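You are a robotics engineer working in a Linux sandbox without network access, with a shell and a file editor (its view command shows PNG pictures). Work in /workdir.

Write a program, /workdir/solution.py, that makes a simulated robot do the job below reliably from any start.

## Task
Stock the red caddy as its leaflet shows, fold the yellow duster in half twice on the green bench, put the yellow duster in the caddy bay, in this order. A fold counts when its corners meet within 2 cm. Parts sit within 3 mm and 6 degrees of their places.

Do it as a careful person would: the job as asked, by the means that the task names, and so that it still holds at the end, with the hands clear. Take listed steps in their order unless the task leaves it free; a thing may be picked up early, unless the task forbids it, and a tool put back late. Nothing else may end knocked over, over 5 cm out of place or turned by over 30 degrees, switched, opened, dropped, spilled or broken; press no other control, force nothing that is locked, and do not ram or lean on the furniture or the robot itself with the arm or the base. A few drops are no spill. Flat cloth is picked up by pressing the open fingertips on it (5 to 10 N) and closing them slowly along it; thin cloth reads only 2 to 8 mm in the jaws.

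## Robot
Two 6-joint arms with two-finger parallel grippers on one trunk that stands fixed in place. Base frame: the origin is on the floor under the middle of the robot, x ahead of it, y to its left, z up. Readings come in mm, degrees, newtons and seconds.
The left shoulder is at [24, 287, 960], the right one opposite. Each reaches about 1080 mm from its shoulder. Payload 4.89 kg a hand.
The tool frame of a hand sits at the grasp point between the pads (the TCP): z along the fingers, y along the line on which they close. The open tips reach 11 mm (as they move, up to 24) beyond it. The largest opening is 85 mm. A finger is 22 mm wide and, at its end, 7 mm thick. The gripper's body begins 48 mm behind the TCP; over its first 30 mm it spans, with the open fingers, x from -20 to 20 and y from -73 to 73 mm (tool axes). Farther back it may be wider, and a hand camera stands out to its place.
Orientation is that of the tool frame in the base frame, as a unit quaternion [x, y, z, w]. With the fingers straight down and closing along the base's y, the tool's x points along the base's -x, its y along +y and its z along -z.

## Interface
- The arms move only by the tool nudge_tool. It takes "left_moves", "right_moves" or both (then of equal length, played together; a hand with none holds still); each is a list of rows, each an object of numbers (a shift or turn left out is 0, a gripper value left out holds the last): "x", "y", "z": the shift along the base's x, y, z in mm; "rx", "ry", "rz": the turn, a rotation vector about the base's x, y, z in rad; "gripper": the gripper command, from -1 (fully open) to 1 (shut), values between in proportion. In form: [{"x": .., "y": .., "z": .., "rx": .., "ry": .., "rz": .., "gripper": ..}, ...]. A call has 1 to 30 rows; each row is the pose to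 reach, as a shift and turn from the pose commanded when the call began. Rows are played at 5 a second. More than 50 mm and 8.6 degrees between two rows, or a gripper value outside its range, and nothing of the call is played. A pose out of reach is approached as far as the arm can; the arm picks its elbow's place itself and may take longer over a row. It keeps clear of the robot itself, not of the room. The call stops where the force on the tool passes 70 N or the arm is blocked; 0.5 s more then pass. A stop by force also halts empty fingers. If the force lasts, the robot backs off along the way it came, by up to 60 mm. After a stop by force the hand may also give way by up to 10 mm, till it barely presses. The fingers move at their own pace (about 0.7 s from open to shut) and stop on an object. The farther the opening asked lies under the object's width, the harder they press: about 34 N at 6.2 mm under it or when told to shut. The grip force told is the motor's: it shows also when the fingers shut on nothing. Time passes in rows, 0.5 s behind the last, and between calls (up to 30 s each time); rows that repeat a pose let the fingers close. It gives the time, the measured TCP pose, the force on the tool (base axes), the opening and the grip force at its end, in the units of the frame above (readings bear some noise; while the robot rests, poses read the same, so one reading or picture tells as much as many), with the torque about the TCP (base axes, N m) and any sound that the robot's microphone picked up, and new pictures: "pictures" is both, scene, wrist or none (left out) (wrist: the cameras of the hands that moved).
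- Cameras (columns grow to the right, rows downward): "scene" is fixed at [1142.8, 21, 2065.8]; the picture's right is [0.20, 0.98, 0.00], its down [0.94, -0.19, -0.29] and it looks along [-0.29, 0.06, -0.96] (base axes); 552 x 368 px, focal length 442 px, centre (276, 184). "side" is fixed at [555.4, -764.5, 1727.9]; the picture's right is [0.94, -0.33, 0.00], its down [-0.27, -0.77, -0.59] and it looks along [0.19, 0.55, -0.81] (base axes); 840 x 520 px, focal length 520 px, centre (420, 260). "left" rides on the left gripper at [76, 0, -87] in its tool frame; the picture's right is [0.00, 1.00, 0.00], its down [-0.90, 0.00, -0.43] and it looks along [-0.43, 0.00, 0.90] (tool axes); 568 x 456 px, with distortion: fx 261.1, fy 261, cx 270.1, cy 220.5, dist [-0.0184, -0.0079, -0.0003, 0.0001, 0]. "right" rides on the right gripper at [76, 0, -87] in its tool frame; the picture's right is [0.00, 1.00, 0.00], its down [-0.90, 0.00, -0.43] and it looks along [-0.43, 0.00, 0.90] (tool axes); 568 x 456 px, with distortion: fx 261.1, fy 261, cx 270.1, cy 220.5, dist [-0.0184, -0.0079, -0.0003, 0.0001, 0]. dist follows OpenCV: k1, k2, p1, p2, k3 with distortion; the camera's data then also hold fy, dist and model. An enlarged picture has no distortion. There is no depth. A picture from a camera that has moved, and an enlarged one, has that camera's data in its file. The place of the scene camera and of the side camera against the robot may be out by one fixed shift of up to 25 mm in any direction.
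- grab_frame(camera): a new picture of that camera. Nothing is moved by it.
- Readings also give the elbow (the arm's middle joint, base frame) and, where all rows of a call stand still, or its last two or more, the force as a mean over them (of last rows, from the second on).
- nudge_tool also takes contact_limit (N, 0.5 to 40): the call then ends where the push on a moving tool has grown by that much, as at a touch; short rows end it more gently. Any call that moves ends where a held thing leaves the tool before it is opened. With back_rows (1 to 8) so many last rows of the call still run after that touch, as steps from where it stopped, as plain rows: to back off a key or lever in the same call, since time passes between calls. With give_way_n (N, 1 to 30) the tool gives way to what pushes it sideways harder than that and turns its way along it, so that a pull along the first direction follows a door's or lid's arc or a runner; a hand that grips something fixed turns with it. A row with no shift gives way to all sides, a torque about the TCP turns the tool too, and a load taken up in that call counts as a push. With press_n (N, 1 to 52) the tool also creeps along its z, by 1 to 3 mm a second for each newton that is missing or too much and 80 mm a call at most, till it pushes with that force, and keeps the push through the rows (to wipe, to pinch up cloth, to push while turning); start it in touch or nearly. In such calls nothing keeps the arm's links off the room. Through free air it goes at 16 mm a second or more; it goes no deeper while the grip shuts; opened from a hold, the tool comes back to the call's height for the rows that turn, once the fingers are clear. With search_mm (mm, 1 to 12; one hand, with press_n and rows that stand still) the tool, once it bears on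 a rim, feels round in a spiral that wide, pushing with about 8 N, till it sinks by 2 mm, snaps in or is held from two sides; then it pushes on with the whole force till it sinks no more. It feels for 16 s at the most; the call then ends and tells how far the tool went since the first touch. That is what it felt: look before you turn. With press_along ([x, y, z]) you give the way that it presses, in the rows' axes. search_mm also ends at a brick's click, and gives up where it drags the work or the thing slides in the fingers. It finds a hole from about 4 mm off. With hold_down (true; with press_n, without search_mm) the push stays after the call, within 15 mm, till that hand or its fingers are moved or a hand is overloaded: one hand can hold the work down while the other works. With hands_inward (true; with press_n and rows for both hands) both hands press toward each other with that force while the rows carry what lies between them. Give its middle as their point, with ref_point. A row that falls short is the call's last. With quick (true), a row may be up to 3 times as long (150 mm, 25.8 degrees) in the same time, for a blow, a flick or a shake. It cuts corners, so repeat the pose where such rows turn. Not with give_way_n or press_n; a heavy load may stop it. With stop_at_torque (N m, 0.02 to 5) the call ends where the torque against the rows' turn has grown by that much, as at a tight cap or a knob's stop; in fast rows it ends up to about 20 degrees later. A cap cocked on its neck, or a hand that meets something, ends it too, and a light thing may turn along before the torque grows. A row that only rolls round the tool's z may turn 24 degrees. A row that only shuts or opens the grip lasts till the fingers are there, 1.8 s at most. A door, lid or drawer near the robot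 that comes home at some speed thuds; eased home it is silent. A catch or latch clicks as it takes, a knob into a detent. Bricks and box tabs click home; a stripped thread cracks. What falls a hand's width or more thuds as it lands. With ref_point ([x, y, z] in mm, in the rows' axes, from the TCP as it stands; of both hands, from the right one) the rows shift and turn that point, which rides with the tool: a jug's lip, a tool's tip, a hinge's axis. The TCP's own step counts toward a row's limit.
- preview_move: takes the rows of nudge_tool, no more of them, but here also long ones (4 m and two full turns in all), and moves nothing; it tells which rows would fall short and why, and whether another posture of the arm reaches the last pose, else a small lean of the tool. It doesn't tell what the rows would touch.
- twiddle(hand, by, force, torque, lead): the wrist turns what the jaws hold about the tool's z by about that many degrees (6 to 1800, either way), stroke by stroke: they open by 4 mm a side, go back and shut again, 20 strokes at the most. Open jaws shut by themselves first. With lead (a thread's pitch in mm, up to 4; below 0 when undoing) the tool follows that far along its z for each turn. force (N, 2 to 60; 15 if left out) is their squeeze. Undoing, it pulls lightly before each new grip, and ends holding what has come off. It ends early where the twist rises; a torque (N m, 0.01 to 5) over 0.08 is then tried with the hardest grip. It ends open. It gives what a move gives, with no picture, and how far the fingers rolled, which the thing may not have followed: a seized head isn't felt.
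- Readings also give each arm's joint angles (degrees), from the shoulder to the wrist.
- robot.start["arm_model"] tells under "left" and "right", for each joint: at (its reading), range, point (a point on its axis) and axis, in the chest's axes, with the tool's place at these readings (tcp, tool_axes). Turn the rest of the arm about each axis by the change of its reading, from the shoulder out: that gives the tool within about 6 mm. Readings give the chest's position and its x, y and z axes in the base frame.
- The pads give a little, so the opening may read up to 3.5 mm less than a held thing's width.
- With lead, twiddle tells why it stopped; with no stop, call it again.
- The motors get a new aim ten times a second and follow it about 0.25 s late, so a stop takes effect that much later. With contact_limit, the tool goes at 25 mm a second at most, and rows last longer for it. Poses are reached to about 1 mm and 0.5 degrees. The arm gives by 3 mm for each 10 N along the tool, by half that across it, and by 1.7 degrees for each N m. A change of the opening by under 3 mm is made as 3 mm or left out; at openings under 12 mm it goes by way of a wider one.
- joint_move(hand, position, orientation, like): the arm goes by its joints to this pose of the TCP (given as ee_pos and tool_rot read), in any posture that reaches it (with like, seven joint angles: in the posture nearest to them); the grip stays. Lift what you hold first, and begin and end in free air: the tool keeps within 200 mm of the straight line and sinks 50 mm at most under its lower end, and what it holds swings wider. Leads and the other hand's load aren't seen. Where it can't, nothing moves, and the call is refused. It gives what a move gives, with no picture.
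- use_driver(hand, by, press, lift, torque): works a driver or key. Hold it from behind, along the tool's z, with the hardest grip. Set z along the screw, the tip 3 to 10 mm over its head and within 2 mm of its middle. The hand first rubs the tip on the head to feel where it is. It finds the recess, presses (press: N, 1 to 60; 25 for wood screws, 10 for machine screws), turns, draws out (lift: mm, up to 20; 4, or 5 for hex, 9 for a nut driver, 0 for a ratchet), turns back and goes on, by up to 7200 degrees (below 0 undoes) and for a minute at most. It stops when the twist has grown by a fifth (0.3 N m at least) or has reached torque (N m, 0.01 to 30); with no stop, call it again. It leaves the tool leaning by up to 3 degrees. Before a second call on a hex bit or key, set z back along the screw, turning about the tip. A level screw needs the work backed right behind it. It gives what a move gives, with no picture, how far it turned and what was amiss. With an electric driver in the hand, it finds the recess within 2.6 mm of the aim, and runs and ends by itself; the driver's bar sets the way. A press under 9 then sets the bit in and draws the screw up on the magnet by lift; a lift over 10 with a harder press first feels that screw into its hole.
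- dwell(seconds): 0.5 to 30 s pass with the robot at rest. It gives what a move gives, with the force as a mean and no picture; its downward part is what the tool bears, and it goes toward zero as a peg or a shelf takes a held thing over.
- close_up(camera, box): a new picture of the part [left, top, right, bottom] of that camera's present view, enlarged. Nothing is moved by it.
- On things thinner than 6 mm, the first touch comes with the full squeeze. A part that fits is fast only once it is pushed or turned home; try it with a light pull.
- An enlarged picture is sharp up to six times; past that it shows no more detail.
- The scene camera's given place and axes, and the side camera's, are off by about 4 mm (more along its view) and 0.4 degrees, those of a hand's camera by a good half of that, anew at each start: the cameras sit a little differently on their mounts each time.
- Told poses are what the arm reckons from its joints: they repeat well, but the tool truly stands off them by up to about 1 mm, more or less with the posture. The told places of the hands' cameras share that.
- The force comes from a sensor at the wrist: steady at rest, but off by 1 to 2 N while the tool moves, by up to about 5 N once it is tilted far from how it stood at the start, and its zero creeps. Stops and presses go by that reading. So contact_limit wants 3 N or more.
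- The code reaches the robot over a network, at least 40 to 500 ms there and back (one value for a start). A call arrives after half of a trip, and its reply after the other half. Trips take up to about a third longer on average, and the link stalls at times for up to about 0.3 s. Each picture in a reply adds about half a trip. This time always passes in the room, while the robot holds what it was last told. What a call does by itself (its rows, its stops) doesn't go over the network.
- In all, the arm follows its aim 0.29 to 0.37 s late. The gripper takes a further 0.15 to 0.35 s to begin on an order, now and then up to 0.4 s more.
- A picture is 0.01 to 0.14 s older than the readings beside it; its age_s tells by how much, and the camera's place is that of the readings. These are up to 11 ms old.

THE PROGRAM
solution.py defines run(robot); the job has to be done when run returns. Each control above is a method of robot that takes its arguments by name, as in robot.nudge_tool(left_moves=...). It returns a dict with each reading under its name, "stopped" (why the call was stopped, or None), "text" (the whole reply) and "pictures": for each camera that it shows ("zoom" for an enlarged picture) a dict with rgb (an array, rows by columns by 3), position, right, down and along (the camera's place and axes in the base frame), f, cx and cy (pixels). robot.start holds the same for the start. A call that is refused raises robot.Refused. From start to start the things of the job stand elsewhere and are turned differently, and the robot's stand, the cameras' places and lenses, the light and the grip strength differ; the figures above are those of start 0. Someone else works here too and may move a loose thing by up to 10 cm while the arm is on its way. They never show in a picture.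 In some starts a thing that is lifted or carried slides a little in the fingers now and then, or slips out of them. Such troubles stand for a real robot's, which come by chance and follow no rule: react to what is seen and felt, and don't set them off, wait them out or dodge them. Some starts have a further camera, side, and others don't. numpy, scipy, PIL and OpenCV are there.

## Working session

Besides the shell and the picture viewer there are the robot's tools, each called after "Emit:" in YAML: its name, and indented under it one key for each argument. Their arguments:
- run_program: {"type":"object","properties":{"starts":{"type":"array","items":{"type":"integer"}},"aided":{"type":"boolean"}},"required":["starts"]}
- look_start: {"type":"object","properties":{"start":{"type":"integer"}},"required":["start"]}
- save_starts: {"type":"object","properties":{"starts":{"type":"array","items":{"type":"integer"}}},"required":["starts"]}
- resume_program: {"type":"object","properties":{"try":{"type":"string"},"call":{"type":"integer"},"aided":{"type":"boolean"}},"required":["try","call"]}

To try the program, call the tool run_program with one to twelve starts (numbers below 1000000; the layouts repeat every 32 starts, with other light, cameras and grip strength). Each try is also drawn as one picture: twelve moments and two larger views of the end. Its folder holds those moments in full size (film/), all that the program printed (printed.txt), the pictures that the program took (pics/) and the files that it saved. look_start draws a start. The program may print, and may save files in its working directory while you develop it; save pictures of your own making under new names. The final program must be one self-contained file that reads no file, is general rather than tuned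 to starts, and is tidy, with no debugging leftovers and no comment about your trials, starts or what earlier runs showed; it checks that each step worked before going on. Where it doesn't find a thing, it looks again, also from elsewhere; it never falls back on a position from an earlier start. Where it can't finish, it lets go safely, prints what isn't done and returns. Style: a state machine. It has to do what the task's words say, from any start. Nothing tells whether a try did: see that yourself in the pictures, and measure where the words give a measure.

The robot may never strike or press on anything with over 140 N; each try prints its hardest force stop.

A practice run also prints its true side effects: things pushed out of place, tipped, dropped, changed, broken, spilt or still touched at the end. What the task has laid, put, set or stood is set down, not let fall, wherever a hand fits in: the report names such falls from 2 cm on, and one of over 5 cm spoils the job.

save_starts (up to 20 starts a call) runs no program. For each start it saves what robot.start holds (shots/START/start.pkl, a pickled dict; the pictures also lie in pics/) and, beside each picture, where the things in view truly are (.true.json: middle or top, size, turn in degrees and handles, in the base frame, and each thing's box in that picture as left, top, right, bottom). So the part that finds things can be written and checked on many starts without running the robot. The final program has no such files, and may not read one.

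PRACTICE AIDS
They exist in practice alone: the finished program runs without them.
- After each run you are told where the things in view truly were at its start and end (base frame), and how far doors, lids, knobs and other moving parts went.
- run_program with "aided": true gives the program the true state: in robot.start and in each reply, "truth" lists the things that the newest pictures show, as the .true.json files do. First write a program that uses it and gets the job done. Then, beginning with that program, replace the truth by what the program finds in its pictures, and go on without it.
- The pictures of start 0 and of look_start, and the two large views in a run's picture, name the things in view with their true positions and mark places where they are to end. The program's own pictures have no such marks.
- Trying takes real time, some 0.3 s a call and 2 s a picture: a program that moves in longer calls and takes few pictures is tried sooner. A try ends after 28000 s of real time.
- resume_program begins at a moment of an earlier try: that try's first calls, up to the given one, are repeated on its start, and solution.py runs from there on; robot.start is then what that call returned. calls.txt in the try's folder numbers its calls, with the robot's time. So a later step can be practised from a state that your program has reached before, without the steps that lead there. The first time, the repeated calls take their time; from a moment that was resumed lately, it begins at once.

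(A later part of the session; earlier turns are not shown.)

```bash
cd /workdir; cat src/10_base.py src/20_arm.py src/30_plan.py
```

```text
"""Stock the red caddy, fold the yellow duster in half twice and lay it in the caddy's bay.

Lengths are in mm, angles in degrees, places in the robot's base frame.
"""
from collections import Counter, namedtuple
from enum import Enum, auto
from itertools import product

import cv2
import numpy as np
from scipy import ndimage
from scipy.optimize import least_squares
from scipy.spatial import KDTree
from scipy.spatial.transform import Rotation
from scipy.stats import siegelslopes

SIDES = ("left", "right")
UP = np.array([0.0, 0.0, 1.0])
DOWN = [0.0, 0.0, -1.0]
BENCH_Z = 740.0

# The caddy in its own axes: from the bay's middle on the bench, toward the rack, leftward, up.
BAY_HALF = (107.3, 146.0)
CADDY_NEAR, CADDY_FAR, CADDY_HALF_WIDTH = -111.1, 175.7, 150.3
FLOOR_HEIGHT, RIM_HEIGHT, HOLE_RIM_HEIGHT = 3.8, 25.2, 24.0
HOLE_ROW = 141.2

# profile: (radius, height) from the foot up; bands: (from, to, colour) along the height;
# grips: heights at which the pads may take it; hole: its place along the rack and its radius.
Bottle = namedtuple("Bottle", "name profile bands grips hole hole_radius")
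BOTTLES = (  # in the order of the leaflet's steps
    Bottle("oil dropper", ((17, 0), (17, 60), (9.3, 70), (9.3, 82), (5, 82), (1.8, 102)),
           ((0, 70, "orange"), (70, 102, "red")), (48, 52), 124.0, 17.9),
    Bottle("thread locker", ((9.5, 0), (9.5, 48), (7, 48), (7, 56), (3, 70)),
           ((0, 48, "blue"), (48, 70, "white")), (45,), 80.0, 10.4),
    Bottle("grease pot", ((23, 0), (23, 37), (24, 37), (24, 54), (23, 55)),
           ((0, 55, "green"),), (46,), 30.0, 23.9),
    Bottle("sealant stick", ((12, 0), (12, 74), (11, 75)),
           ((0, 75, "yellow"),), (58, 64), -22.0, 12.9),
    Bottle("leak tester", ((20, 0), (20, 66), (13, 76), (13, 94)),
           ((0, 76, "white"), (76, 94, "blue")), (52, 57), -72.0, 20.9),
    Bottle("graphite puffer", ((14.5, 0), (14.5, 74.5), (13, 76)),
           ((0, 76, "black"),), (58, 65), -125.0, 15.4),
)

# Where shape and colour do not tell a bottle's top from its foot, a band on its label does:
# the heights that it runs between, and whether it is lighter (1) or darker (-1) than the rest.
LABEL_BANDS = {"grease pot": (12, 23, 1), "sealant stick": (40, 49, -1), "graphite puffer": (46, 56, 1)}

Pose = namedtuple("Pose", "pos rot")
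Stand = namedtuple("Stand", "foot axis")


class Setback(Exception):
    """A step did not work; the state machine decides how to go on."""


# ---------------------------------------------------------------- geometry

def unit(v):
    v = np.asarray(v, float)
    return v / np.linalg.norm(v, axis=-1, keepdims=True)


def span(a, b):
    """The distance between two points as seen from above."""
    return float(np.hypot(a[0] - b[0], a[1] - b[1]))


def level(v):
    return unit([v[0], v[1], 0.0])


def toward(heading):
    return np.array([np.cos(np.radians(heading)), np.sin(np.radians(heading)), 0.0])


def heading_of(v):
    return float(np.degrees(np.arctan2(v[1], v[0])))


def left_of(v):
    return np.cross(UP, v)


def above(point, height):
    """The point at this height over the bench."""
    return np.array([point[0], point[1], BENCH_Z + height])


def turn(axis, angle):
    return Rotation.from_rotvec(unit(axis) * np.radians(angle)).as_matrix()


def rotation_between(a, b):
    return Rotation.from_matrix(b @ a.T).as_rotvec()


def blend(a, b, share):
    rot = Rotation.from_rotvec(share * rotation_between(a.rot, b.rot)).as_matrix() @ a.rot
    return Pose(a.pos + share * (b.pos - a.pos), rot)


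def shifted(pose, by):
    return Pose(pose.pos + by, pose.rot)


def tool_axes(ahead, tilt, up=UP):
    """Fingers pointing against `up`, leaned toward `ahead`; the camera is on the side ahead."""
    sin, cos = np.sin(np.radians(tilt)), np.cos(np.radians(tilt))
    x, z = ahead * cos + up * sin, ahead * sin - up * cos
    return np.column_stack([x, np.cross(z, x), z])


def across(axis):
    """Two unit vectors square to the axis and to each other."""
    first = unit(np.cross(axis, [0.0, 1.0, 0.0] if abs(axis[2]) > 0.7 else UP))
    return first, np.cross(axis, first)


def ring_around(axis, count):
    """Evenly spread unit vectors square to the axis."""
    first, second = across(axis)
    angles = np.linspace(0, 2 * np.pi, count, endpoint=False)
    return np.outer(np.cos(angles), first) + np.outer(np.sin(angles), second)


def bottle_radius(bottle):
    return max(radius for radius, _ in bottle.profile)


def bottle_height(bottle):
    return bottle.profile[-1][1]


def radius_at(bottle, height):
    radii, heights = np.transpose(bottle.profile)
    return np.interp(height, heights, radii, left=-1.0, right=-1.0)


def upright(stand):
    return stand.axis[2] > 0.99


def middle_of(bottle, stand):
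    return stand.foot + bottle_height(bottle) / 2 * stand.axis


class Bench:
    """The bench: its front right corner and the heading from its front edge inward."""

    def __init__(self, corner, heading):
        self.corner, self.heading = above(corner, 0.0), heading
        self.inward, self.left = toward(heading), toward(heading + 90)

    def depth(self, points):
        return (points - self.corner) @ self.inward

    def inset(self, points):
        """How far these places lie inside the front edge and the right end."""
        return np.minimum(self.depth(points), (points - self.corner) @ self.left)

    def at_depth(self, point, depth):
        """The place level with this point that lies so far in from the edge."""
        return above(point + (depth - self.depth(point)) * self.inward, 0.0)


class Caddy:
    """Where the caddy stands."""

    def __init__(self, x, y, heading):
        self.place = np.array([x, y, heading], float)
        self.origin = above((x, y), 0.0)
        self.ahead = toward(heading)
        self.axes = np.array([self.ahead, left_of(self.ahead), UP])

    def to_base(self, local):
        return self.origin + np.asarray(local, float) @ self.axes

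    def to_local(self, points):
        return (np.asarray(points, float) - self.origin) @ self.axes.T

    def seat(self, bottle):
        """Where this bottle's foot belongs."""
        return self.to_base([HOLE_ROW, bottle.hole, FLOOR_HEIGHT])

    def covers(self, points, margin=0.0):
        u, v, _ = np.moveaxis(self.to_local(points), -1, 0)
        return ((u > CADDY_NEAR - margin) & (u < CADDY_FAR + margin)
                & (np.abs(v) < CADDY_HALF_WIDTH + margin))

    def ground(self, points):
        """The height of what a thing would rest on at these places."""
        on_rack = self.to_local(points)[..., 0] > BAY_HALF[0]
        return BENCH_Z + self.covers(points) * np.where(on_rack, RIM_HEIGHT, FLOOR_HEIGHT)

    def buries(self, points):
        """Which of these points lie inside the bench or the rack."""
        in_hole = np.any([np.linalg.norm((points - self.seat(bottle))[:, :2], axis=1) < bottle.hole_radius
                          for bottle in BOTTLES], axis=0)
        return points[:, 2] < np.where(in_hole, BENCH_Z, self.ground(points)) - 3


# ---------------------------------------------------------------- the arms' shape and reach

SHOULDER = {"left": np.array([60.0, 420.0, 960.0]), "right": np.array([60.0, -420.0, 960.0])}
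WRIST_OFFSET = {"left": -134.0, "right": 134.0}
UPPER_ARM, FOREARM, WRIST_LINK, TOOL_LENGTH = 425.0, 392.0, 100.0, 242.0
LONGEST_STRETCH, WIDEST_ROLL, WIDEST_OPENING = 811.0, 170.0, 85.0
CAMERA_ON_TOOL = np.array([76.0, 0.0, -87.0])
CAMERA_SIGHT = np.array([-0.267, 0.0, 0.964])  # the middle of what the fingers leave in view

Posture = namedtuple("Posture", "stretch roll sway links")


def tip_reach(opening):
    """How far the fingertips stand beyond the TCP."""
    return 24.0 - 13.0 * (max(opening - 5.0, 0.0) / 80.0) ** 2.4


def wrist_axes(side, pos, fingers):
    """The wrist's middle, the arm's outward and sideways axes, and the wrist link's axis."""
    wrist = pos - TOOL_LENGTH * fingers
    out = wrist - SHOULDER[side]
    skew = np.arcsin(np.clip(WRIST_OFFSET[side] / np.hypot(out[0], out[1]), -1.0, 1.0))
    radial = toward(heading_of(out) - np.degrees(skew))
    sideways = left_of(radial)
    return wrist, radial, sideways, unit(np.cross(fingers, sideways))


def posture(side, pose):
    """How far the arm is stretched, its last joint rolled and its tool swayed, and its links."""
    fingers = pose.rot[:, 2]
    wrist, radial, sideways, link = wrist_axes(side, pose.pos, fingers)
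    knee = wrist - WRIST_LINK * link
    out, rise = (knee - SHOULDER[side]) @ radial, knee[2] - SHOULDER[side][2]
    stretch = np.hypot(out, rise)
    bend = (UPPER_ARM ** 2 + stretch ** 2 - FOREARM ** 2) / (2 * UPPER_ARM * stretch)
    slope = np.arctan2(rise, out) + np.arccos(np.clip(bend, -1.0, 1.0))
    elbow = SHOULDER[side] + UPPER_ARM * (radial * np.cos(slope) + UP * np.sin(slope))
    offset = WRIST_OFFSET[side] * sideways
    links = ((elbow, knee - offset), (knee - 1.25 * offset, knee),
             (knee - 25 * link, wrist), (wrist - 25 * fingers, wrist + 95 * fingers))
    roll = np.degrees(np.arctan2(link @ pose.rot[:, 1], -link @ pose.rot[:, 0]))
    return Posture(stretch, roll, np.degrees(np.arcsin(fingers @ sideways)), links)


def reachable(side, pose):
    arm = posture(side, pose)
    return 250 < arm.stretch < LONGEST_STRETCH and abs(arm.roll) < WIDEST_ROLL and abs(arm.sway) < 60


def drawn_in(side, pose):
    """The pose, drawn toward the shoulder as far as the arm's length asks."""
    for _ in range(40):
        if posture(side, pose).stretch < LONGEST_STRETCH:
            break
        pose = shifted(pose, 4 * level(SHOULDER[side] - pose.pos))
    return pose


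def rolled(side, pos, fingers, roll):
    """The pose with these fingers and this angle of the last joint."""
    x = turn(fingers, roll) @ -wrist_axes(side, pos, fingers)[3]
    return Pose(pos, np.column_stack([x, np.cross(fingers, x), fingers]))


def tips_at(tip, rot, opening=0.0):
    return Pose(tip - tip_reach(opening) * rot[:, 2], rot)


def leaned(side, tip, rot, axis=None):
    """The fingertips at this place, the hand leaned about the axis as far as the arm's reach asks."""
    outward = left_of(level(tip - SHOULDER[side]))
    axis = outward if axis is None else axis * np.sign(axis @ outward)
    for lean in range(0, 46, 2):
        pose = tips_at(tip, turn(axis, -lean) @ rot)
        if posture(side, pose).stretch < 800:
            break
    return pose


def hand_boxes(opening):
    """The gripper as boxes in tool axes: their lower and their upper corners."""
    gap, tip = opening / 2, tip_reach(opening)
    finger = [(11, gap, gap + 7, tip - 38, tip),
              (11, gap + 7, gap + 12.5, tip - 38, tip - 6),
              (18, gap - 2, gap + 18, tip - 50, tip - 37),
              (18, gap - 2, gap + 33, tip - 62, tip - 43),
              (20, 10, (gap + 33 + 62 + 0.16 * opening) / 2, tip - 80, tip - 60),
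              (20, 10, 62 + 0.16 * opening, -96, tip - 78)]
    boxes = [((-x, y0, z0), (x, y1, z1)) for x, y0, y1, z0, z1 in finger]
    boxes += [((-x, -y1, z0), (x, -y0, z1)) for x, y0, y1, z0, z1 in finger]
    boxes += [((-20, -32, -104), (20, 32, -48)), ((-38, -38, -160), (38, 38, -103)),
              ((-56, -18, -122), (-28, 18, -84)), ((37, -18, -128), (100, 18, -84))]
    return np.array(boxes, float).transpose(1, 0, 2)


def box_corners(boxes):
    picks = np.array([[i, j, k] for i in (0, 1) for j in (0, 1) for k in (0, 1)], bool)
    return np.where(picks, boxes[1][:, None], boxes[0][:, None])


def hand_gap(pose, opening, points):
    """The least distance from the gripper to the points."""
    local = (points - pose.pos) @ pose.rot
    local = local[np.linalg.norm(local - [20, 0, -65], axis=1) < 150]
    if not len(local):
        return 50.0
    low, high = hand_boxes(opening)
    outside = np.maximum(low - local[:, None], local[:, None] - high).clip(min=0)
    return float(np.sqrt((outside ** 2).sum(axis=2).min()))


def lowest_point(pose, opening):
    return float(pose.pos[2] + (box_corners(hand_boxes(opening)) @ pose.rot[2]).min())


def link_gap(side, pose, points, radius=48.0):
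    """The least distance from the forearm and the wrist to the points."""
    gap = np.inf
    for a, b in posture(side, pose).links:
        share = np.clip((points - a) @ (b - a) / ((b - a) @ (b - a)), 0, 1)
        gap = min(gap, np.linalg.norm(points - a - share[:, None] * (b - a), axis=1).min())
    return float(gap - radius)


def bottle_points(bottle, stand, step=5.0, count=20):
    """Points all over a bottle's skin."""
    top = bottle_height(bottle)
    heights = np.linspace(0, top, int(top / step) + 1)
    radii = np.append(radius_at(bottle, heights), [bottle.profile[-1][0] / 2, 0.0])
    heights = np.append(heights, [top, top])
    ring = ring_around(stand.axis, count)
    return (stand.foot + heights[:, None, None] * stand.axis + radii[:, None, None] * ring).reshape(-1, 3)


def grid(us, vs, heights):
    return np.stack(np.meshgrid(us, vs, heights), axis=-1).reshape(-1, 3)


def caddy_points(caddy):
    """Points on the caddy's walls and rack, and on a slope behind it for the leaflet."""
    lengthwise = np.arange(CADDY_NEAR, CADDY_FAR, 6.0)
    crosswise = np.linspace(-CADDY_HALF_WIDTH, CADDY_HALF_WIDTH, 51)
    wall = [RIM_HEIGHT / 2, RIM_HEIGHT]
    leaflet = grid([CADDY_FAR + 15], np.arange(-330, 331, 20.0), np.arange(0, 270, 20.0))
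    leaflet[:, 0] += 0.55 * leaflet[:, 2]
    return caddy.to_base(np.vstack([
        grid(lengthwise, [-CADDY_HALF_WIDTH, -BAY_HALF[1], BAY_HALF[1], CADDY_HALF_WIDTH], wall),
        grid([CADDY_NEAR, -BAY_HALF[0], BAY_HALF[0]], crosswise, wall),
        grid(np.linspace(BAY_HALF[0], CADDY_FAR, 10), crosswise, [RIM_HEIGHT]), leaflet]))


# ---------------------------------------------------------------- moving

class Rig:
    """The robot's controls, in absolute poses."""

    def __init__(self, robot):
        self.robot = robot
        self.reading = robot.start

    def pose(self, side):
        return Pose(np.array(self.reading[side + "_ee_pos"], float),
                    Rotation.from_quat(self.reading[side + "_tool_rot"]).as_matrix())

    def opening(self, side):
        return self.reading[side + "_grip_width"]

    def squeezes(self, side):
        return self.reading[side + "_grip_force"] > 8

    def push_down(self, side):
        return self.reading[side + "_force"][2]

    def picture(self, camera):
        reply = self.robot.grab_frame(camera=camera)
        self.reading = {**self.reading, **reply}
        return reply["pictures"][camera]

    def play(self, steps, **options):
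        """Play rows of (pose, opening) for each side; gives the reason of a stop, or None."""
        base = {side: self.pose(side) for side in steps}
        for first in range(0, len(next(iter(steps.values()))), 30):
            moves = {}
            for side, rows in steps.items():
                part = rows[first:first + 30]
                moves[side + "_moves"] = [self.row(base[side], *row) for row in part]
                base[side] = part[-1][0]
            self.reading = self.robot.nudge_tool(**moves, **options)
            if self.reading["stopped"]:
                return self.reading["stopped"]
        return None

    @staticmethod
    def row(base, pose, opening):
        change = np.concatenate([pose.pos - base.pos, rotation_between(base.rot, pose.rot)])
        row = dict(zip(("x", "y", "z", "rx", "ry", "rz"), (round(float(c), 5) for c in change)))
        if opening is not None:
            row["gripper"] = float(np.clip(1 - 2 * opening / WIDEST_OPENING, -1, 1))
        return row

    def move(self, paths, pace=45.0, opening=None, rest=0, **options):
        """Take the hands together through their lists of poses, `pace` mm a row at most."""
        steps = {side: [] for side in paths}
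        here = {side: self.pose(side) for side in paths}
        for goals in zip(*paths.values()):
            goals = dict(zip(paths, goals))
            count = max(1, int(np.ceil(max(
                max(np.linalg.norm(goals[side].pos - here[side].pos) / pace,
                    np.degrees(np.linalg.norm(rotation_between(here[side].rot, goals[side].rot))) / 8.0)
                for side in paths))))
            for side in paths:
                steps[side] += [(blend(here[side], goals[side], (k + 1) / count), opening)
                                for k in range(count)]
            here = goals
        return self.play({side: rows + rows[-1:] * rest for side, rows in steps.items()}, **options)

    def reach(self, paths, **options):
        """A move that has to arrive."""
        stop = self.move(paths, **options)
        if stop:
            raise Setback(stop)
        for side, path in paths.items():
            if np.linalg.norm(self.pose(side).pos - path[-1].pos) > 8:
                raise Setback(f"the {side} hand fell short")

    def settle(self, side, goal, within=0.35):
        """Take out what is left between the hand and its goal."""
        for _ in range(3):
            if np.linalg.norm(self.pose(side).pos - goal.pos) < within:
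                return
            self.reach({side: [goal]}, pace=10.0, rest=1)

    def grip(self, sides, openings, **options):
        """Take the jaws through these openings with the hands at rest."""
        return self.play({side: [(self.pose(side), opening) for opening in openings] for side in sides},
                         **options)

    def travel(self, goals, floor, opening=None):
        """Take empty hands to their goals: up over the floor, across, then down."""
        paths = {}
        legs = 1
        for side, goal in goals.items():
            legs = max(legs, int(abs(posture(side, goal).roll - posture(side, self.pose(side)).roll) / 38) + 1,
                       int(span(goal.pos, self.pose(side).pos) / 220) + 1)
        for side, goal in goals.items():
            start = self.pose(side)
            rolls = posture(side, start).roll, posture(side, goal).roll
            path = []
            for share in np.linspace(0, 1, legs + 1):
                pos = start.pos + share * (goal.pos - start.pos)
                fingers = unit(start.rot[:, 2] + share * (goal.rot[:, 2] - start.rot[:, 2]))
                pos[2] = max(pos[2], floor + 26)
                path.append(drawn_in(side, rolled(side, pos, fingers, rolls[0] + share * (rolls[1] - rolls[0]))))
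            paths[side] = path + [goal]
        self.reach(paths, opening=opening)


# ---------------------------------------------------------------- planning a bottle's way

# A grasp: the fingers' tilt to the bottle's axis, the height on the bottle, how far beyond the
# TCP the axis passes, and how much wider than the bottle the jaws come down on it.
Grasp = namedtuple("Grasp", "tilt height depth slack")
Hold = namedtuple("Hold", "pose gap strain")
Plan = namedtuple("Plan", "score side grasp pick place goal")
RELEASE_SLACK = 7.0
SLIDE_ALLOWANCE = 20.0  # how far a bottle can slide down in the jaws without leaving them


def grasp_pose(stand, ahead, grasp):
    rot = tool_axes(ahead, grasp.tilt, stand.axis)
    return Pose(stand.foot + grasp.height * stand.axis - grasp.depth * rot[:, 2], rot)


class Room:
    """What the arm has to keep clear of while it handles one bottle."""

    def __init__(self, caddy, bench, others):
        self.caddy, self.bench = caddy, bench
        self.bottles = np.vstack([np.zeros((1, 3))] + [bottle_points(*other) for other in others.items()])
        self.fixed = caddy_points(caddy)
        self.coarse = np.vstack([self.bottles[::5], self.fixed[::5]])
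        self.things = KDTree(np.vstack([self.bottles, self.fixed]))

    def gap(self, side, pose, opening):
        """The room around the arm; close to the bench and the caddy a small gap will do."""
        floor = self.caddy.ground(pose.pos).clip(max=BENCH_Z + FLOOR_HEIGHT)
        gap = 5 * (min(lowest_point(pose, opening), lowest_point(pose, opening - 20)) - floor)
        if gap < 0:
            return gap
        ends = np.vstack(posture(side, pose).links)
        lowest_link = ends[self.bench.depth(ends) > -60, 2].min(initial=np.inf)
        return min(gap, hand_gap(pose, opening, self.bottles), 3 * hand_gap(pose, opening, self.fixed),
                   link_gap(side, pose, self.coarse) / 2, (lowest_link - 48 - BENCH_Z) / 2)


def grasps_for(bottle, stand, slack):
    if upright(stand):
        return [Grasp(tilt, height, depth, slack)
                for tilt in (30, 36, 42, 48, 54, 22, 12) for height in bottle.grips for depth in (6.0, 13.0)]
    heights = (bottle.grips[0] - 4, 0.4 * bottle_height(bottle))
    tilts = (30, 44, 58, 66, 76, 90, 108, 126) if stand.axis[2] > -0.5 else (120, 135, 150)
    return [Grasp(tilt, height, depth, slack)
            for tilt in tilts for height in heights for depth in (6.0, 11.0, 16.0, 21.0)]


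def holds_at(room, side, stand, grasp, opening, least_gap):
    """The poses for this grasp that the arm reaches with room to spare."""
    found = []
    for ahead in ring_around(stand.axis, 45 if upright(stand) else 24):
        pose = grasp_pose(stand, ahead, grasp)
        if pose.rot[2, 2] < -0.35 and reachable(side, pose) and reachable(side, shifted(pose, 70 * UP)):
            arm, gap = posture(side, pose), min(room.gap(side, pose, opening), 12.0)
            strain = max(arm.stretch - 790, 0) / 8 + abs(arm.sway) / 25 + max(abs(arm.roll) - 163, 0) / 4
            if gap > least_gap:
                found.append(Hold(pose, gap, strain))
    return found


def joins(side, pick, place):
    """Whether the wrist can turn straight from one pose to the other."""
    path = [shifted(blend(pick, place, share), 70 * UP) for share in np.linspace(0, 1, 9)]
    rolls = [posture(side, pose).roll for pose in path]
    return all(reachable(side, pose) for pose in path) and np.abs(np.diff(rolls)).max() < 60


def plan_move(room, side, bottle, stand, goals, slack, least_gap):
    """The best way for this hand to take a bottle from its stand to one of the goals, or None."""
    best = None
    width = 2 * bottle_radius(bottle)
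    own_skin = bottle_points(bottle, stand)
    for grasp in grasps_for(bottle, stand, slack):
        picks = [pick for pick in holds_at(room, side, stand, grasp, width + slack, least_gap)
                 if hand_gap(pick.pose, width + slack, own_skin) > 3
                 and hand_gap(pick.pose, width, room.things.data) > 1]
        for goal in goals if picks else []:
            places = holds_at(room, side, goal, grasp, width + RELEASE_SLACK, least_gap)
            cost = abs(grasp.tilt - 30) / 8 + grasp.depth / 3 + 4 * (not room.caddy.covers(goal.foot))
            pairs = [(min(pick.gap, place.gap) + 0.2 * (pick.gap + place.gap) - pick.strain - place.strain - cost,
                      pick.pose, place.pose) for pick, place in product(picks, places)]
            for score, pick, place in sorted(pairs, key=lambda pair: -pair[0]):
                if best and score <= best.score:
                    break
                if joins(side, pick, place):
                    best = Plan(score, side, grasp, pick, place, goal)
    return best


def spare_stands(room, bottle, lying=()):
    """Clear places in the bay and in front of it, for a bottle to stand, or to lie at these headings."""
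    caddy, half = room.caddy, bottle_height(bottle) / 2
    spots = caddy.to_base(np.vstack([grid([-40, 30], [-70, 0, 70], [FLOOR_HEIGHT]), grid([-165], [-80, 80], [0])]))
    clear = 45 + half * bool(lying)
    spots = [spot for spot in spots
             if np.linalg.norm(room.bottles - spot, axis=1).min() > clear and room.bench.inset(spot) > clear]
    if not lying:
        return [Stand(spot, UP) for spot in spots]
    return [Stand(spot + bottle_radius(bottle) * UP - half * axis, axis)
            for spot in spots for axis in map(toward, lying)]


def first_plan(room, bottle, stand, goal_sets):
    """A plan to the first set of goals that can be served, with ample room if there is any."""
    for goals, (slack, least_gap), side in product(goal_sets, ((20.0, 4.0), (10.0, 2.0)), ("right", "left")):
        plan = plan_move(room, side, bottle, stand, goals, slack, least_gap)
        if plan:
            return plan
    return None


def plan_roll(room, bottle, stand):
    """A hand, its pose with the shut fingertips on a lying bottle, and a stroke that rolls it clear."""
    body = stand.foot + bottle.bands[0][1] / 2 * stand.axis
    way = left_of(level(stand.axis))
    if room.caddy.ground(body) > BENCH_Z + FLOOR_HEIGHT:
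        way = -way if way @ room.caddy.ahead > 0 else way
        safe = way @ room.caddy.ahead < -0.6  # off the rack only into the bay
    else:
        way = max((way, -way), key=lambda way: room.things.query(body + 30 * way)[0])
        safe = room.bench.inset(body + 30 * way) > 15
    for behind, side, camera_side in product((7.0, 2.0, -3.0), ("right", "left"), (way, -way)):
        pose = leaned(side, body + bottle.profile[0][0] * UP - behind * way, tool_axes(camera_side, 0))
        if safe and reachable(side, pose) and room.gap(side, pose, 0.0) > 3:
            return side, pose, 2 * (behind + 10) * way
    raise Setback(f"no hand can roll the {bottle.name} clear")


def viewpoint(room, side, target, distance, heading, tilt):
    """The reachable pose nearest to this heading and tilt from which the camera looks at the target."""
    choices = sorted((abs(h) + abs(t), h, t) for h in range(-90, 91, 10) for t in range(-10, 46, 5))
    for _, h, t in choices:
        rot = tool_axes(toward(heading + h), tilt + t)
        pose = Pose(target - rot @ (CAMERA_ON_TOOL + distance * CAMERA_SIGHT), rot)
        if (reachable(side, pose) and posture(side, pose).stretch < 800
                and room.gap(side, pose, WIDEST_OPENING) > 15):
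            return pose
    raise Setback(f"the {side} hand finds no place to look from")


def low_route(room, side, bottle, held, corners):
    """Poses along the corners, each no higher than hand and bottle need to pass over things."""
    width = 2 * bottle_radius(bottle)
    skin = bottle_points(bottle, held, step=12.0, count=10)
    wanted = min(10.0, room.gap(side, corners[0], width) - 1, room.gap(side, corners[-1], width) - 1)

    def passes(pose):
        points = pose.pos + skin @ pose.rot.T
        points = np.vstack([points, points - SLIDE_ALLOWANCE * UP])
        return (points[:, 2].min() > BENCH_Z + FLOOR_HEIGHT + 3 and room.things.query(points)[0].min() > 11
                and room.gap(side, pose, width) > wanted)

    route = [corners[0]]
    for a, b in zip(corners, corners[1:]):
        count = int(max(span(a.pos, b.pos) / 18, np.linalg.norm(rotation_between(a.rot, b.rot)) / 0.12)) + 1
        route += [blend(a, b, (k + 1) / count) for k in range(count)]
    lifts = [next((lift for lift in range(0, 160, 5) if passes(shifted(pose, lift * UP))), 160)
             for pose in route]
    lifts = ndimage.maximum_filter1d(lifts, 3, mode="nearest")
    return [shifted(pose, lift * UP) for pose, lift in zip(route, lifts)]


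def carry_route(room, side, bottle, held, pick, place):
    """The lowest of a few ways from over the pick to over the place."""
    caddy = room.caddy
    doorstep = shifted(place, -60 * caddy.ahead)
    inner = np.array([BAY_HALF[0] - 60, BAY_HALF[1] - 60, 0.0])
    in_bay = caddy.to_base(caddy.to_local(pick.pos).clip(-inner, inner))
    detour = Pose(np.append(in_bay[:2], pick.pos[2]), pick.rot)
    routes = [low_route(room, side, bottle, held, corners)
              for corners in ([pick, doorstep, place], [pick, detour, doorstep, place], [pick, place])]
    routes = [route for route in routes if all(reachable(side, pose) for pose in route)] or routes[-1:]
    return min(routes, key=lambda route: sum(pose.pos[2] - pick.pos[2] - 25 for pose in route))
```

```bash
cd /workdir; cat src/40_view.py src/45_bottles.py src/50_cloth.py
```

```text
# ---------------------------------------------------------------- pictures

# A colour is a stretch between two points in (red / green, blue / green), as logarithms and
# against the bench's green in the same picture, and the width of that stretch.
COLOURS = {
    "bench": ((-0.04, -0.03), (0.05, 0.03), 0.08),
    "green": ((-0.28, -0.18), (-0.70, -0.50), 0.08),
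    "grey": ((0.27, 0.17), (0.35, 0.27), 0.10),
    "yellow": ((0.40, -0.45), (0.50, -1.80), 0.10),
    "orange": ((0.66, -0.30), (0.82, -1.40), 0.10),
    "red": ((1.00, 0.05), (1.90, 0.45), 0.16),
    "blue": ((-0.50, 0.95), (0.00, 0.72), 0.15),
}


def smoothed(picture):
    return cv2.GaussianBlur(np.asarray(picture["rgb"], np.float32), (0, 0), 0.7) + 4


def tints(logs):
    return logs[..., [0, 2]] - logs[..., [1]]


def colour_like(logs, guess):
    """The middle of the picture's colours that have about this one's tint and are not much darker."""
    near = (np.abs(tints(logs - guess)).max(axis=-1) < 0.12) & (logs[..., 1] > guess[1] - 0.7)
    return np.median(logs[near], axis=0) if near.mean() > 0.02 else guess


def bench_green(picture):
    """The bench's colour as this camera shows it: that of the greenest large area in a wide view."""
    logs = np.log(smoothed(picture))
    greenness = -tints(logs).max(axis=-1)
    low, high = np.percentile(greenness, [92, 98])
    guess = np.median(logs[(greenness >= low) & (greenness <= high)], axis=0)
    return colour_like(logs, colour_like(logs, guess))


def sample(image, pixels):
    """The image's values at these pixels; zero outside it."""
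    flat = pixels.reshape(-1, 2).astype(np.float32)
    rows = np.pad(flat, ((0, -len(flat) % 1024), (0, 0))).reshape(-1, 1024, 2)
    values = cv2.remap(image, rows, None, cv2.INTER_LINEAR)
    return values.reshape((-1,) + image.shape[2:])[:len(flat)].reshape(pixels.shape[:-1] + image.shape[2:])


class View:
    """A picture with its camera, its colours and the part of it that the hand leaves free."""

    def __init__(self, picture, green, hand=None, opening=0.0, mount=np.zeros(6)):
        self.told = Pose(np.array(picture["position"], float),
                         np.column_stack([unit(picture[axis]) for axis in ("right", "down", "along")]))
        self.focal = np.array([picture["f"], picture.get("fy", picture["f"])], float)
        self.centre = np.array([picture["cx"], picture["cy"]], float) - 0.5
        self.lens = tuple(picture.get("dist", (0.0,) * 5))
        self.remount(mount)
        self.rgb = smoothed(picture)
        self.greenness = self.rgb[..., 1] - self.rgb[..., 0]
        self.likeness = self.sort_colours(green)
        self.free = np.ones(self.rgb.shape[:2], np.float32)
        self.free[:2] = self.free[-2:] = self.free[:, :2] = self.free[:, -2:] = 0
        if hand is not None:
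            self.hide(hand, opening)

    def remount(self, mount):
        """Correct the camera's place by a shift and a turn in its own axes."""
        self.eye = self.told.pos + self.told.rot @ mount[:3]
        self.axes = self.told.rot @ Rotation.from_rotvec(np.radians(mount[3:])).as_matrix()

    def sort_colours(self, green):
        logs = np.log(self.rgb)
        logs -= colour_like(logs, green)
        tint = tints(logs)
        weights = {}
        for name, (a, b, width) in COLOURS.items():
            a, b = np.float32(a), np.float32(b)
            share = np.clip((tint - a) @ (b - a) / ((b - a) @ (b - a)), 0, 1)
            weights[name] = (1 + ((tint - a - share[..., None] * (b - a)) ** 2).sum(axis=2) / width ** 2) ** -2
        total = sum(weights.values()) + 1e-3
        likeness = {name: weight / total for name, weight in weights.items()}
        light = logs.max(axis=2)
        likeness["black"] = np.maximum(likeness["grey"] * np.clip((0.45 - light) / 0.5, 0, 1),
                                       np.clip((-0.55 - light) / 0.35, 0, 1))
        likeness["white"] = likeness["grey"] * np.clip((light + 0.3) / 0.4, 0, 1)
        return likeness

    def hide(self, hand, opening):
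        for corners in box_corners(hand_boxes(opening)):
            local = (hand.pos + corners @ hand.rot.T - self.eye) @ self.axes
            if local[:, 2].min() > 8:
                pixels = self.centre + self.focal * local[:, :2] / local[:, 2:]
                cv2.fillConvexPoly(self.free, cv2.convexHull(np.round(pixels).astype(np.int32)), 0)
        self.free = cv2.erode(self.free, np.ones((5, 5)))

    def project(self, points):
        x, y, z = np.moveaxis((points - self.eye) @ self.axes, -1, 0)
        z = np.maximum(z, 0.5 * np.hypot(x, y) + 1e-6)
        x, y = x / z, y / z
        k1, k2, p1, p2, k3 = self.lens
        square = x * x + y * y
        gain = 1 + square * (k1 + square * (k2 + square * k3))
        bent = (x * gain + 2 * p1 * x * y + p2 * (square + 2 * x * x),
                y * gain + 2 * p2 * x * y + p1 * (square + 2 * y * y))
        return np.stack(bent, axis=-1) * self.focal + self.centre

    def shows(self, points):
        return sample(self.free, self.project(points))

    def colour(self, name, points):
        """How much these points look like the colour; zero where they are not in view."""
        pixels = self.project(points)
        return sample(self.likeness[name], pixels) * sample(self.free, pixels)

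    def edges(self, points, tangents, reach, gauge):
        """The pixels where `gauge` changes most across the given lines, the normals and the change."""
        pixels = self.project(points)
        normals = unit((self.project(points + tangents) - pixels)[:, ::-1] * [1, -1])
        offsets = np.arange(-reach - 1.0, reach + 1.01, 0.25)
        line = pixels[:, None] + offsets[:, None] * normals[:, None]
        values = sample(gauge, line)
        change = np.abs(values[:, 8:] - values[:, :-8])
        peak = change.max(axis=1)
        weights = (change - 0.8 * peak[:, None]).clip(min=0)
        weights *= np.abs(offsets[4:-4] - offsets[4:-4][change.argmax(axis=1), None]) < 1.6
        found = weights @ offsets[4:-4] / (weights.sum(axis=1) + 1e-9)
        clear = (sample(self.free, line).min(axis=1) > 0.9) & (np.abs(found) < reach - 0.6)
        return pixels + found[:, None] * normals, normals, peak * clear


def mean_colour(views, name, points):
    """How much the points look like the colour, in the views that show them."""
    return (sum(view.colour(name, points) for view in views)
            / np.maximum(sum(view.shows(points) for view in views), 1.0))


# ---------------------------------------------------------------- finding the caddy and the bench

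WORK_AREA = ((520.0, 1120.0), (-700.0, 700.0))


def search_caddy(views, step=12.0):
    """The caddy's rough place, from the colours of its bay, its rack and the bench around it."""
    (x0, x1), (y0, y1) = WORK_AREA
    places = grid(np.arange(x0, x1, step), np.arange(y0, y1, step), [BENCH_Z])
    marks = (("red", 1.0, grid(np.linspace(-98, 98, 5), np.linspace(-138, 138, 6), [14])),
             ("grey", 0.5, grid([113, 169], np.linspace(-140, 140, 6), [RIM_HEIGHT])),
             ("red", -0.7, np.vstack([grid([-128, 192], np.linspace(-140, 140, 5), [14]),
                                      grid(np.linspace(-100, 100, 5), [-168, 168], [14])])))
    for headings in (np.arange(-40.0, 41.0, 10.0), np.arange(-44.0, 45.0, 2.0)):
        scores = np.array([sum(weight * mean_colour(views, name, places[:, None] + local @ axes).mean(axis=1)
                               for name, weight, local in marks)
                           for axes in (Caddy(0, 0, heading).axes for heading in headings)])
        row, column = np.unravel_index(scores.argmax(), scores.shape)
        best = places[column]
        places = best + grid(*[np.arange(-18.0, 19.0, 3.0)] * 2, [0.0])
    return Caddy(best[0], best[1], headings[row]) if scores.max() > 0.75 else None


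def caddy_edges(view, caddy, reach):
    """Points on the caddy's outline and on its holes' rims, and what the view shows across them."""
    u, v, _ = caddy.to_local(view.eye)
    crosswise, lengthwise = np.arange(-140.0, 141.0, 7.0), np.arange(CADDY_NEAR + 8, CADDY_FAR - 6, 7.0)
    ends = np.vstack([grid([CADDY_FAR], crosswise, [RIM_HEIGHT * (u < CADDY_FAR)]),
                      grid([CADDY_NEAR], crosswise, [RIM_HEIGHT * (u > CADDY_NEAR)]),
                      grid([BAY_HALF[0]], crosswise, [RIM_HEIGHT if u > BAY_HALF[0] else FLOOR_HEIGHT])])
    sides = np.vstack([grid(lengthwise, [sign * CADDY_HALF_WIDTH], [RIM_HEIGHT * (sign * v < CADDY_HALF_WIDTH)])
                       for sign in (-1, 1)])
    ring = np.array([toward(angle) for angle in range(0, 360, 15)])
    rims = np.vstack([[HOLE_ROW, bottle.hole, HOLE_RIM_HEIGHT] + bottle.hole_radius * ring for bottle in BOTTLES])
    lines = ((ends, toward(90), view.greenness), (sides, toward(0), view.greenness),
             (rims, np.tile(left_of(ring), (len(BOTTLES), 1)), view.rgb[..., 1]))
    found = [(local, *view.edges(caddy.to_base(local), tangents @ caddy.axes, reach, gauge))
             for local, tangents, gauge in lines]
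    return [np.concatenate(part) for part in zip(*found)]


def fit_caddy(views, caddy, mount, caddy_slack, mount_slack):
    """The caddy and the camera's mount that fit the edges best, and the share of them that agree."""
    values = start = np.concatenate([caddy.place, mount])
    slack = np.concatenate([caddy_slack * np.array([1.0, 1.0, 0.3]), mount_slack * np.repeat([1.0, 0.1], 3)])

    def misses(trial):
        gaps = []
        for view, (local, pixels, normals) in zip(views, matches):
            view.remount(trial[3:])
            gaps.append(((view.project(Caddy(*trial[:3]).to_base(local)) - pixels) * normals).sum(axis=1))
        return np.concatenate(gaps)

    def costs(trial, scale):
        gaps = misses(trial) / scale
        return np.concatenate([0.5 * np.sign(gaps) * np.sqrt(np.log1p(gaps ** 2)), (trial - start) / slack])

    for reach in (8.0, 4.0, 2.5, 2.5):
        caddy, matches, shown = Caddy(*values[:3]), [], 0
        for view in views:
            view.remount(values[3:])
            local, pixels, normals, change = caddy_edges(view, caddy, reach)
            matches.append([part[change > 6] for part in (local, pixels, normals)])
            shown += view.shows(caddy.to_base(local)).sum()
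        values = least_squares(costs, values, x_scale=slack, args=(reach / 8,)).x
    return Caddy(*values[:3]), values[3:], (np.abs(misses(values)) < 1.0).sum() / max(shown, 60)


def green_begins(views, starts, inward, length):
    """On lines that run inward from the starts, the points where the bench's green is seen to begin."""
    points = starts[:, None] + np.arange(length)[:, None] * inward
    green = ndimage.uniform_filter1d(mean_colour(views, "bench", points), 9)
    shown = ndimage.minimum_filter1d(sum(view.shows(points) for view in views), 31) > 0.9
    rise = (green[:, 10:] - green[:, :-10]) * shown[:, 5:-5]
    lines, steepest = np.arange(len(starts)), rise.argmax(axis=1)
    clear = (rise.max(axis=1) > 0.5) & (green[lines, (steepest - 12).clip(0)] < 0.3)
    return points[lines, steepest + 5][clear]


def find_bench(views, caddy):
    """The bench, from its front edge and, if that is in view, its right end."""
    x, y, _ = caddy.origin
    front = green_begins(views, grid([x - 400], y + np.arange(-250, 600, 10.0), [BENCH_Z]), toward(0), 400)
    end = green_begins(views, grid(x + np.arange(-200, 200, 10.0), [y - 600], [BENCH_Z]), toward(90), 440)
    if len(front) < 20:
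        return None
    slope, offset = siegelslopes(front[:, 0], front[:, 1])
    end_y = np.median(end[:, 1]) if len(end) > 15 else y - 600
    return Bench((offset + slope * end_y, end_y), -np.degrees(np.arctan(slope)))
# ---------------------------------------------------------------- finding the bottles

def band_colour(bottle, height):
    return next(colour for _, top, colour in bottle.bands if height <= top)


def outline(bottle, feet, axes, eye):
    """For many stands at once, pieces of the bottle's outline: points, normals, lengths, colour."""
    offset = eye - feet
    along = (offset * axes).sum(axis=1, keepdims=True)
    out = offset - along * axes + 1e-6
    away = np.linalg.norm(out, axis=1, keepdims=True)
    frame = np.stack([out / away, np.cross(axes, out / away), axes], axis=1)
    sight = np.hypot(away, along)
    profile = np.array([(0, 0), *bottle.profile, (0, bottle_height(bottle))], float)
    faces = unit(np.diff(profile, axis=0)[:, ::-1] * [1, -1])

    def placed(radial, axial, angles):
        local = np.broadcast_arrays(radial * np.cos(angles), radial * np.sin(angles), axial)
        return np.stack(local, axis=-1) @ frame

    for (radius, height), below, over in zip(profile[1:], faces, faces[1:]):
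        if below[0] * over[1] - below[1] * over[0] > 0:
            angles = np.radians(np.arange(9.0, 360.0, 18.0))[None]
            lower, upper = (face[0] * (away * np.cos(angles) - radius) + face[1] * (along - height)
                            for face in (below, over))
            normal = unit(np.abs(upper)[..., None] * below + np.abs(lower)[..., None] * over)
            length = 0.314 * radius * np.sqrt(1 - (away / sight * np.sin(angles)) ** 2) * (lower * upper < 0)
            yield (feet[:, None] + placed(radius, height, angles), placed(normal[..., 0], normal[..., 1], angles),
                   length, band_colour(bottle, height))
    for (r0, h0), (r1, h1), face in zip(profile, profile[1:], faces):
        if h1 - h0 > 4:
            count = int((h1 - h0) / 7) + 1
            shares = np.repeat((np.arange(count) + 0.5) / count, 2)[None]
            cosine = (r0 - face[1] * (along - h0) / face[0]) / away
            angles = np.arccos(cosine.clip(-1, 1)) * np.tile([1, -1], count)
            length = (h1 - h0) / count * away / sight * (np.abs(cosine) < 1) * np.ones_like(shares)
            yield (feet[:, None] + placed(r0 + shares * (r1 - r0), h0 + shares * (h1 - h0), angles),
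                   placed(face[0], face[1], angles), length, band_colour(bottle, h1))


def match(bottle, feet, axes, views, slack):
    """How well each stand fits the views, 0 to 1: the right colour inside an edge, all around."""
    total, length = 0.0, 0.0
    for view in views:
        width = max(slack, 1.1 * np.linalg.norm(view.eye - feet.mean(axis=0)) / view.focal[0])
        for points, normals, lengths, colour in outline(bottle, feet, axes, view.eye):
            inner, outer, deep = (view.project(points + step * normals) for step in (-width, width, -width - 1.5))
            inside, outside = sample(view.rgb, inner), sample(view.rgb, outer)
            step = np.linalg.norm(inside - outside, axis=2) / (np.linalg.norm(inside + outside, axis=2) + 40)
            own = sample(view.likeness[colour], deep)
            fit = own * (1 - 0.6 * sample(view.likeness[colour], outer)) * step / (step + 0.07)
            lengths = lengths * sample(view.free, inner) * sample(view.free, outer)
            total, length = total + (fit * lengths).sum(axis=1), length + lengths.sum(axis=1)
    return total / np.maximum(length, 3.5 * bottle_radius(bottle) * len(views) ** 0.5)


def least_match(bottle):
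    """From this match on a bottle counts as seen; white and black turn up in the rack and in shadows too."""
    return 0.23 if bottle.bands[0][2] in ("white", "black") else 0.14


def refine(bottle, stand, views, shifts, turns=(), rounds=(5.0, 3.0, 1.8, 1.0, 0.6, 0.35, 0.2)):
    """The best stand near this one, shifted along and turned about the given axes, and its match."""
    half = bottle_height(bottle) / 2
    basis = np.array([(*shift, 0, 0, 0) for shift in shifts] + [(0, 0, 0, *(axis / half)) for axis in turns])
    count = 20 * len(basis) ** 2
    chance = np.random.default_rng(0)
    centre, axis = stand.foot + half * stand.axis, stand.axis
    for spread in rounds:
        moves = np.vstack([np.zeros(6), spread * chance.normal(size=(count, len(basis))) @ basis])
        centres, axes = centre + moves[:, :3], unit(axis + np.cross(moves[:, 3:], axis))
        best = np.argsort(-match(bottle, centres - half * axes, axes, views, 0.8 * spread))[:len(basis) + 1]
        centre, axis = centres[best].mean(axis=0), unit(axes[best].mean(axis=0))
    stand = Stand(centre - half * axis, axis)
    return stand, float(match(bottle, stand.foot[None], axis[None], views, 1.2)[0])


def best_of(stands_and_matches):
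    return max(stands_and_matches, key=lambda found: found[1])


def turned_over(bottle, stand):
    """The stand with the bottle's body in the same place and its top the other way."""
    return Stand(stand.foot + bottle.bands[0][1] * stand.axis, -stand.axis)


def best_places(bottle, centres, axes, views, count):
    """The stands that match best among these, no two of them alike."""
    feet = centres - bottle_height(bottle) / 2 * axes
    scores = np.concatenate([match(bottle, feet[k:k + 2000], axes[k:k + 2000], views, 4.0)
                             for k in range(0, len(feet), 2000)])
    chosen = []
    for _ in range(count):
        k = scores.argmax()
        chosen.append(Stand(feet[k], axes[k]))
        scores[(np.linalg.norm(centres - centres[k], axis=1) < 14) & (axes @ axes[k] > 0.85)] = -1
    return chosen


def coloured(bottle, views, centres, most):
    """The indices of the places that look most like the bottle."""
    colours = {colour for _, _, colour in bottle.bands}
    spots = centres[:, None] + 0.5 * bottle_radius(bottle) * np.vstack([np.eye(3), -np.eye(3)])
    looks = sum(mean_colour(views, colour, spots) for colour in colours - {"red"}).mean(axis=1)
    return np.argsort(-looks)[:min(most, max((looks > 0.15).sum(), 1))]


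def find_standing(bottle, views, room, places):
    """The bottle standing upright at one of the places or near it, and its match."""
    half = bottle_height(bottle) / 2
    centres = np.column_stack([places[:, :2], room.caddy.ground(places) + half])
    centres = centres[coloured(bottle, views, centres, 5000)]
    stands = best_places(bottle, centres, np.tile(UP, (len(centres), 1)), views, 3)
    found = [refine(bottle, stand, views, np.eye(3)[:2]) for stand in stands]
    return best_of((stand, fit * (room.bench.inset(stand.foot) > 0)) for stand, fit in found)


def find_fallen(bottle, views, room, places):
    """The bottle lying or leaning at one of the places or near it, and its match."""
    caddy, half, radius = room.caddy, bottle_height(bottle) / 2, bottle.profile[0][0]
    centres, axes = [], []
    for tilt in (25, 50, 70, 90):
        sin, cos = np.sin(np.radians(tilt)), np.cos(np.radians(tilt))
        spots = np.column_stack([places[:, :2], np.full(len(places), BENCH_Z + 3 + half * cos + radius * sin)])
        if tilt < 90:
            spots = spots[caddy.covers(spots, half)]
        if len(spots):
            spots = spots[coloured(bottle, views, spots, 250)]
            for heading in range(0, 360, 18):
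                centres.append(spots)
                axes.append(np.tile(sin * toward(heading) + cos * UP, (len(spots), 1)))
    stands = best_places(bottle, np.vstack(centres), np.vstack(axes), views, 5)

    def refined(guess):
        found, fit = refine(bottle, guess, views, np.eye(3), across(guess.axis), (5, 4, 3, 2, 1.3, 0.8, 0.5, 0.3))
        skin = bottle_points(bottle, found)
        if 0.25 < abs(found.axis[2]) < 0.99:  # leaning is unlikely, the more so with nothing to lean on
            fit *= 0.85 if room.things.query(skin)[0].min() < 7 else 0.65
        on_bench = room.bench.inset(middle_of(bottle, found)) > 0
        return found, fit * on_bench * max(1 - 3 * caddy.buries(skin).mean(), 0.0)

    stand, score = best_of(map(refined, stands))
    stand, score = best_of([(stand, score), refined(turned_over(bottle, stand))])
    middle = middle_of(bottle, stand)
    resting = caddy.ground(middle) + radius
    if abs(stand.axis[2]) > 0.2 or abs(middle[2] - resting) > 5:
        return stand, score
    flat = Stand(np.append(middle[:2], resting) - half * level(stand.axis), level(stand.axis))
    return best_of([(stand, score - 0.03), refine(bottle, flat, views, np.eye(3)[:2], [UP])])


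def label_sense(bottle, stand, views):
    """Above zero if the label's band is seen where this stand has it, below zero if at the other end."""
    if bottle.name not in LABEL_BANDS:
        return 1.0
    low, high, shade = LABEL_BANDS[bottle.name]
    ring = ring_around(stand.axis, 36)
    heights = np.linspace(low, high, 5)
    bands = [stand.foot + band[:, None, None] * stand.axis + bottle.profile[0][0] * ring
             for band in (heights, bottle_height(bottle) - heights)]
    total, weight = 0.0, 1e-6
    for view in views:
        facing = [((unit(view.eye - band) * ring).sum(axis=2) - 0.3).clip(min=0) * view.shows(band) for band in bands]
        light = [np.log(sample(view.rgb, view.project(band))[..., 0] + 1) for band in bands]
        total += (np.minimum(*facing) * (light[0] - light[1])).sum()
        weight += np.minimum(*facing).sum()
    return shade * total / weight


def seat_match(bottle, views, caddy):
    """How far from its hole the part of a bottle that stands out of the rack is seen, and its match."""
    sunk = HOLE_RIM_HEIGHT - FLOOR_HEIGHT
    part = bottle._replace(profile=tuple((radius, max(height - sunk, 0.0)) for radius, height in bottle.profile),
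                           bands=tuple((low - sunk, top - sunk, colour) for low, top, colour in bottle.bands))
    stand, score = refine(part, Stand(caddy.seat(bottle) + sunk * UP, UP), views, np.eye(3)[:2])
    return span(stand.foot, caddy.seat(bottle)), score


def around(point, radius, step=5.0):
    """Places on the bench around a point."""
    offsets = np.arange(-radius, radius + 0.1, step)
    places = grid(offsets, offsets, [0.0])
    return above(point, 0.0) + places[np.linalg.norm(places, axis=1) <= radius]


# ---------------------------------------------------------------- seeing and holding the duster

DUSTER_SIZE, FOLDED_SIZE = 296.0, 146.0
CLOTH_HEIGHT = 3.0

# A hem held by both hands: its middle on the bench, the heading square to it, the fingertips'
# height, and their lean (below zero they point along the heading).
Hem = namedtuple("Hem", "middle heading height lean")


def yellow_outline(views, centre, radius, step, height=CLOTH_HEIGHT):
    """The outline of the largest yellow patch around a place, and which of its points are in view."""
    offsets = np.arange(-radius, radius + 0.1, step)
    points = grid(centre[0] + offsets, centre[1] + offsets, [BENCH_Z + height]).reshape(len(offsets), -1, 3)
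    patch = cv2.morphologyEx(np.uint8(mean_colour(views, "yellow", points) > 0.4), cv2.MORPH_OPEN, np.ones((2, 2)))
    outlines = cv2.findContours(patch, cv2.RETR_EXTERNAL, cv2.CHAIN_APPROX_NONE)[0]
    if not outlines:
        return np.zeros((0, 3)), np.zeros(0, bool)
    columns, rows = max(outlines, key=cv2.contourArea)[:, 0].T
    shown = ndimage.minimum_filter(sum(view.shows(points) for view in views), 7, mode="constant") > 0.9
    return points[rows, columns], shown[rows, columns]


def outermost(outline_points, direction):
    reach = outline_points @ direction
    return above(outline_points[reach > reach.max() - 1.0].mean(axis=0), 0.0)


def find_corner(view, guess, direction, radius):
    """The duster's corner near the guess that points in this direction, or None."""
    points, shown = yellow_outline([view], guess, radius, 1.0)
    if len(points) < 100 or not shown[(points @ direction).argmax()]:
        return None
    return outermost(points, direction)


class Sheet:
    """The duster as seen from above: its corners, its sides and how often it looks folded."""

    def __init__(self, outline_points):
        self.outline = outline_points
        flat = np.float32(outline_points[:, :2])
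        ahead = toward((cv2.minAreaRect(flat)[2] + 45) % 90 - 45)
        left = left_of(ahead)
        self.corners = np.array([outermost(outline_points, unit(a * ahead + b * left))
                                 for a, b in ((-1, 1), (-1, -1), (1, -1), (1, 1))])
        self.near_left, self.near_right, self.far_right, self.far_left = self.corners
        self.middle = self.corners.mean(axis=0)
        lengthwise = (self.far_left + self.far_right - self.near_left - self.near_right) / 2
        crosswise = (self.far_left + self.near_left - self.far_right - self.near_right) / 2
        self.length, self.width = np.linalg.norm(lengthwise), np.linalg.norm(crosswise)
        self.heading = heading_of(lengthwise - left_of(crosswise))
        self.area = cv2.contourArea(flat)

    def folds(self):
        """0, 1 or 2 by its size; None if it lies in no such shape."""
        sides = (self.length, self.width)
        whole = sum(abs(side - DUSTER_SIZE) < 35 for side in sides)
        halved = sum(abs(side - FOLDED_SIZE) < 25 for side in sides)
        return halved if whole + halved == 2 and abs(self.area / (self.length * self.width) - 1) < 0.2 else None


def holding(hem, width):
    """Both hands on the ends of a hem, their cameras outward; close together, the wrists lean apart."""
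    left = left_of(toward(hem.heading))
    return {side: leaned(side, above(hem.middle + sign * width / 2 * left, hem.height),
                         turn(left, hem.lean) @ tool_axes(sign * left, -9.0 if width < 200 else 0.0))
            for side, sign in zip(SIDES, (1, -1))}


def hem_paths(hems, width, steps=1):
    """The two hands' paths through these places of a hem."""
    places = hems[:1] + [Hem(*(a + (b - a) * (k + 1) / steps for a, b in zip(first, second)))
                         for first, second in zip(hems, hems[1:]) for k in range(steps)]
    return {side: [holding(hem, width)[side] for hem in places] for side in SIDES}
```

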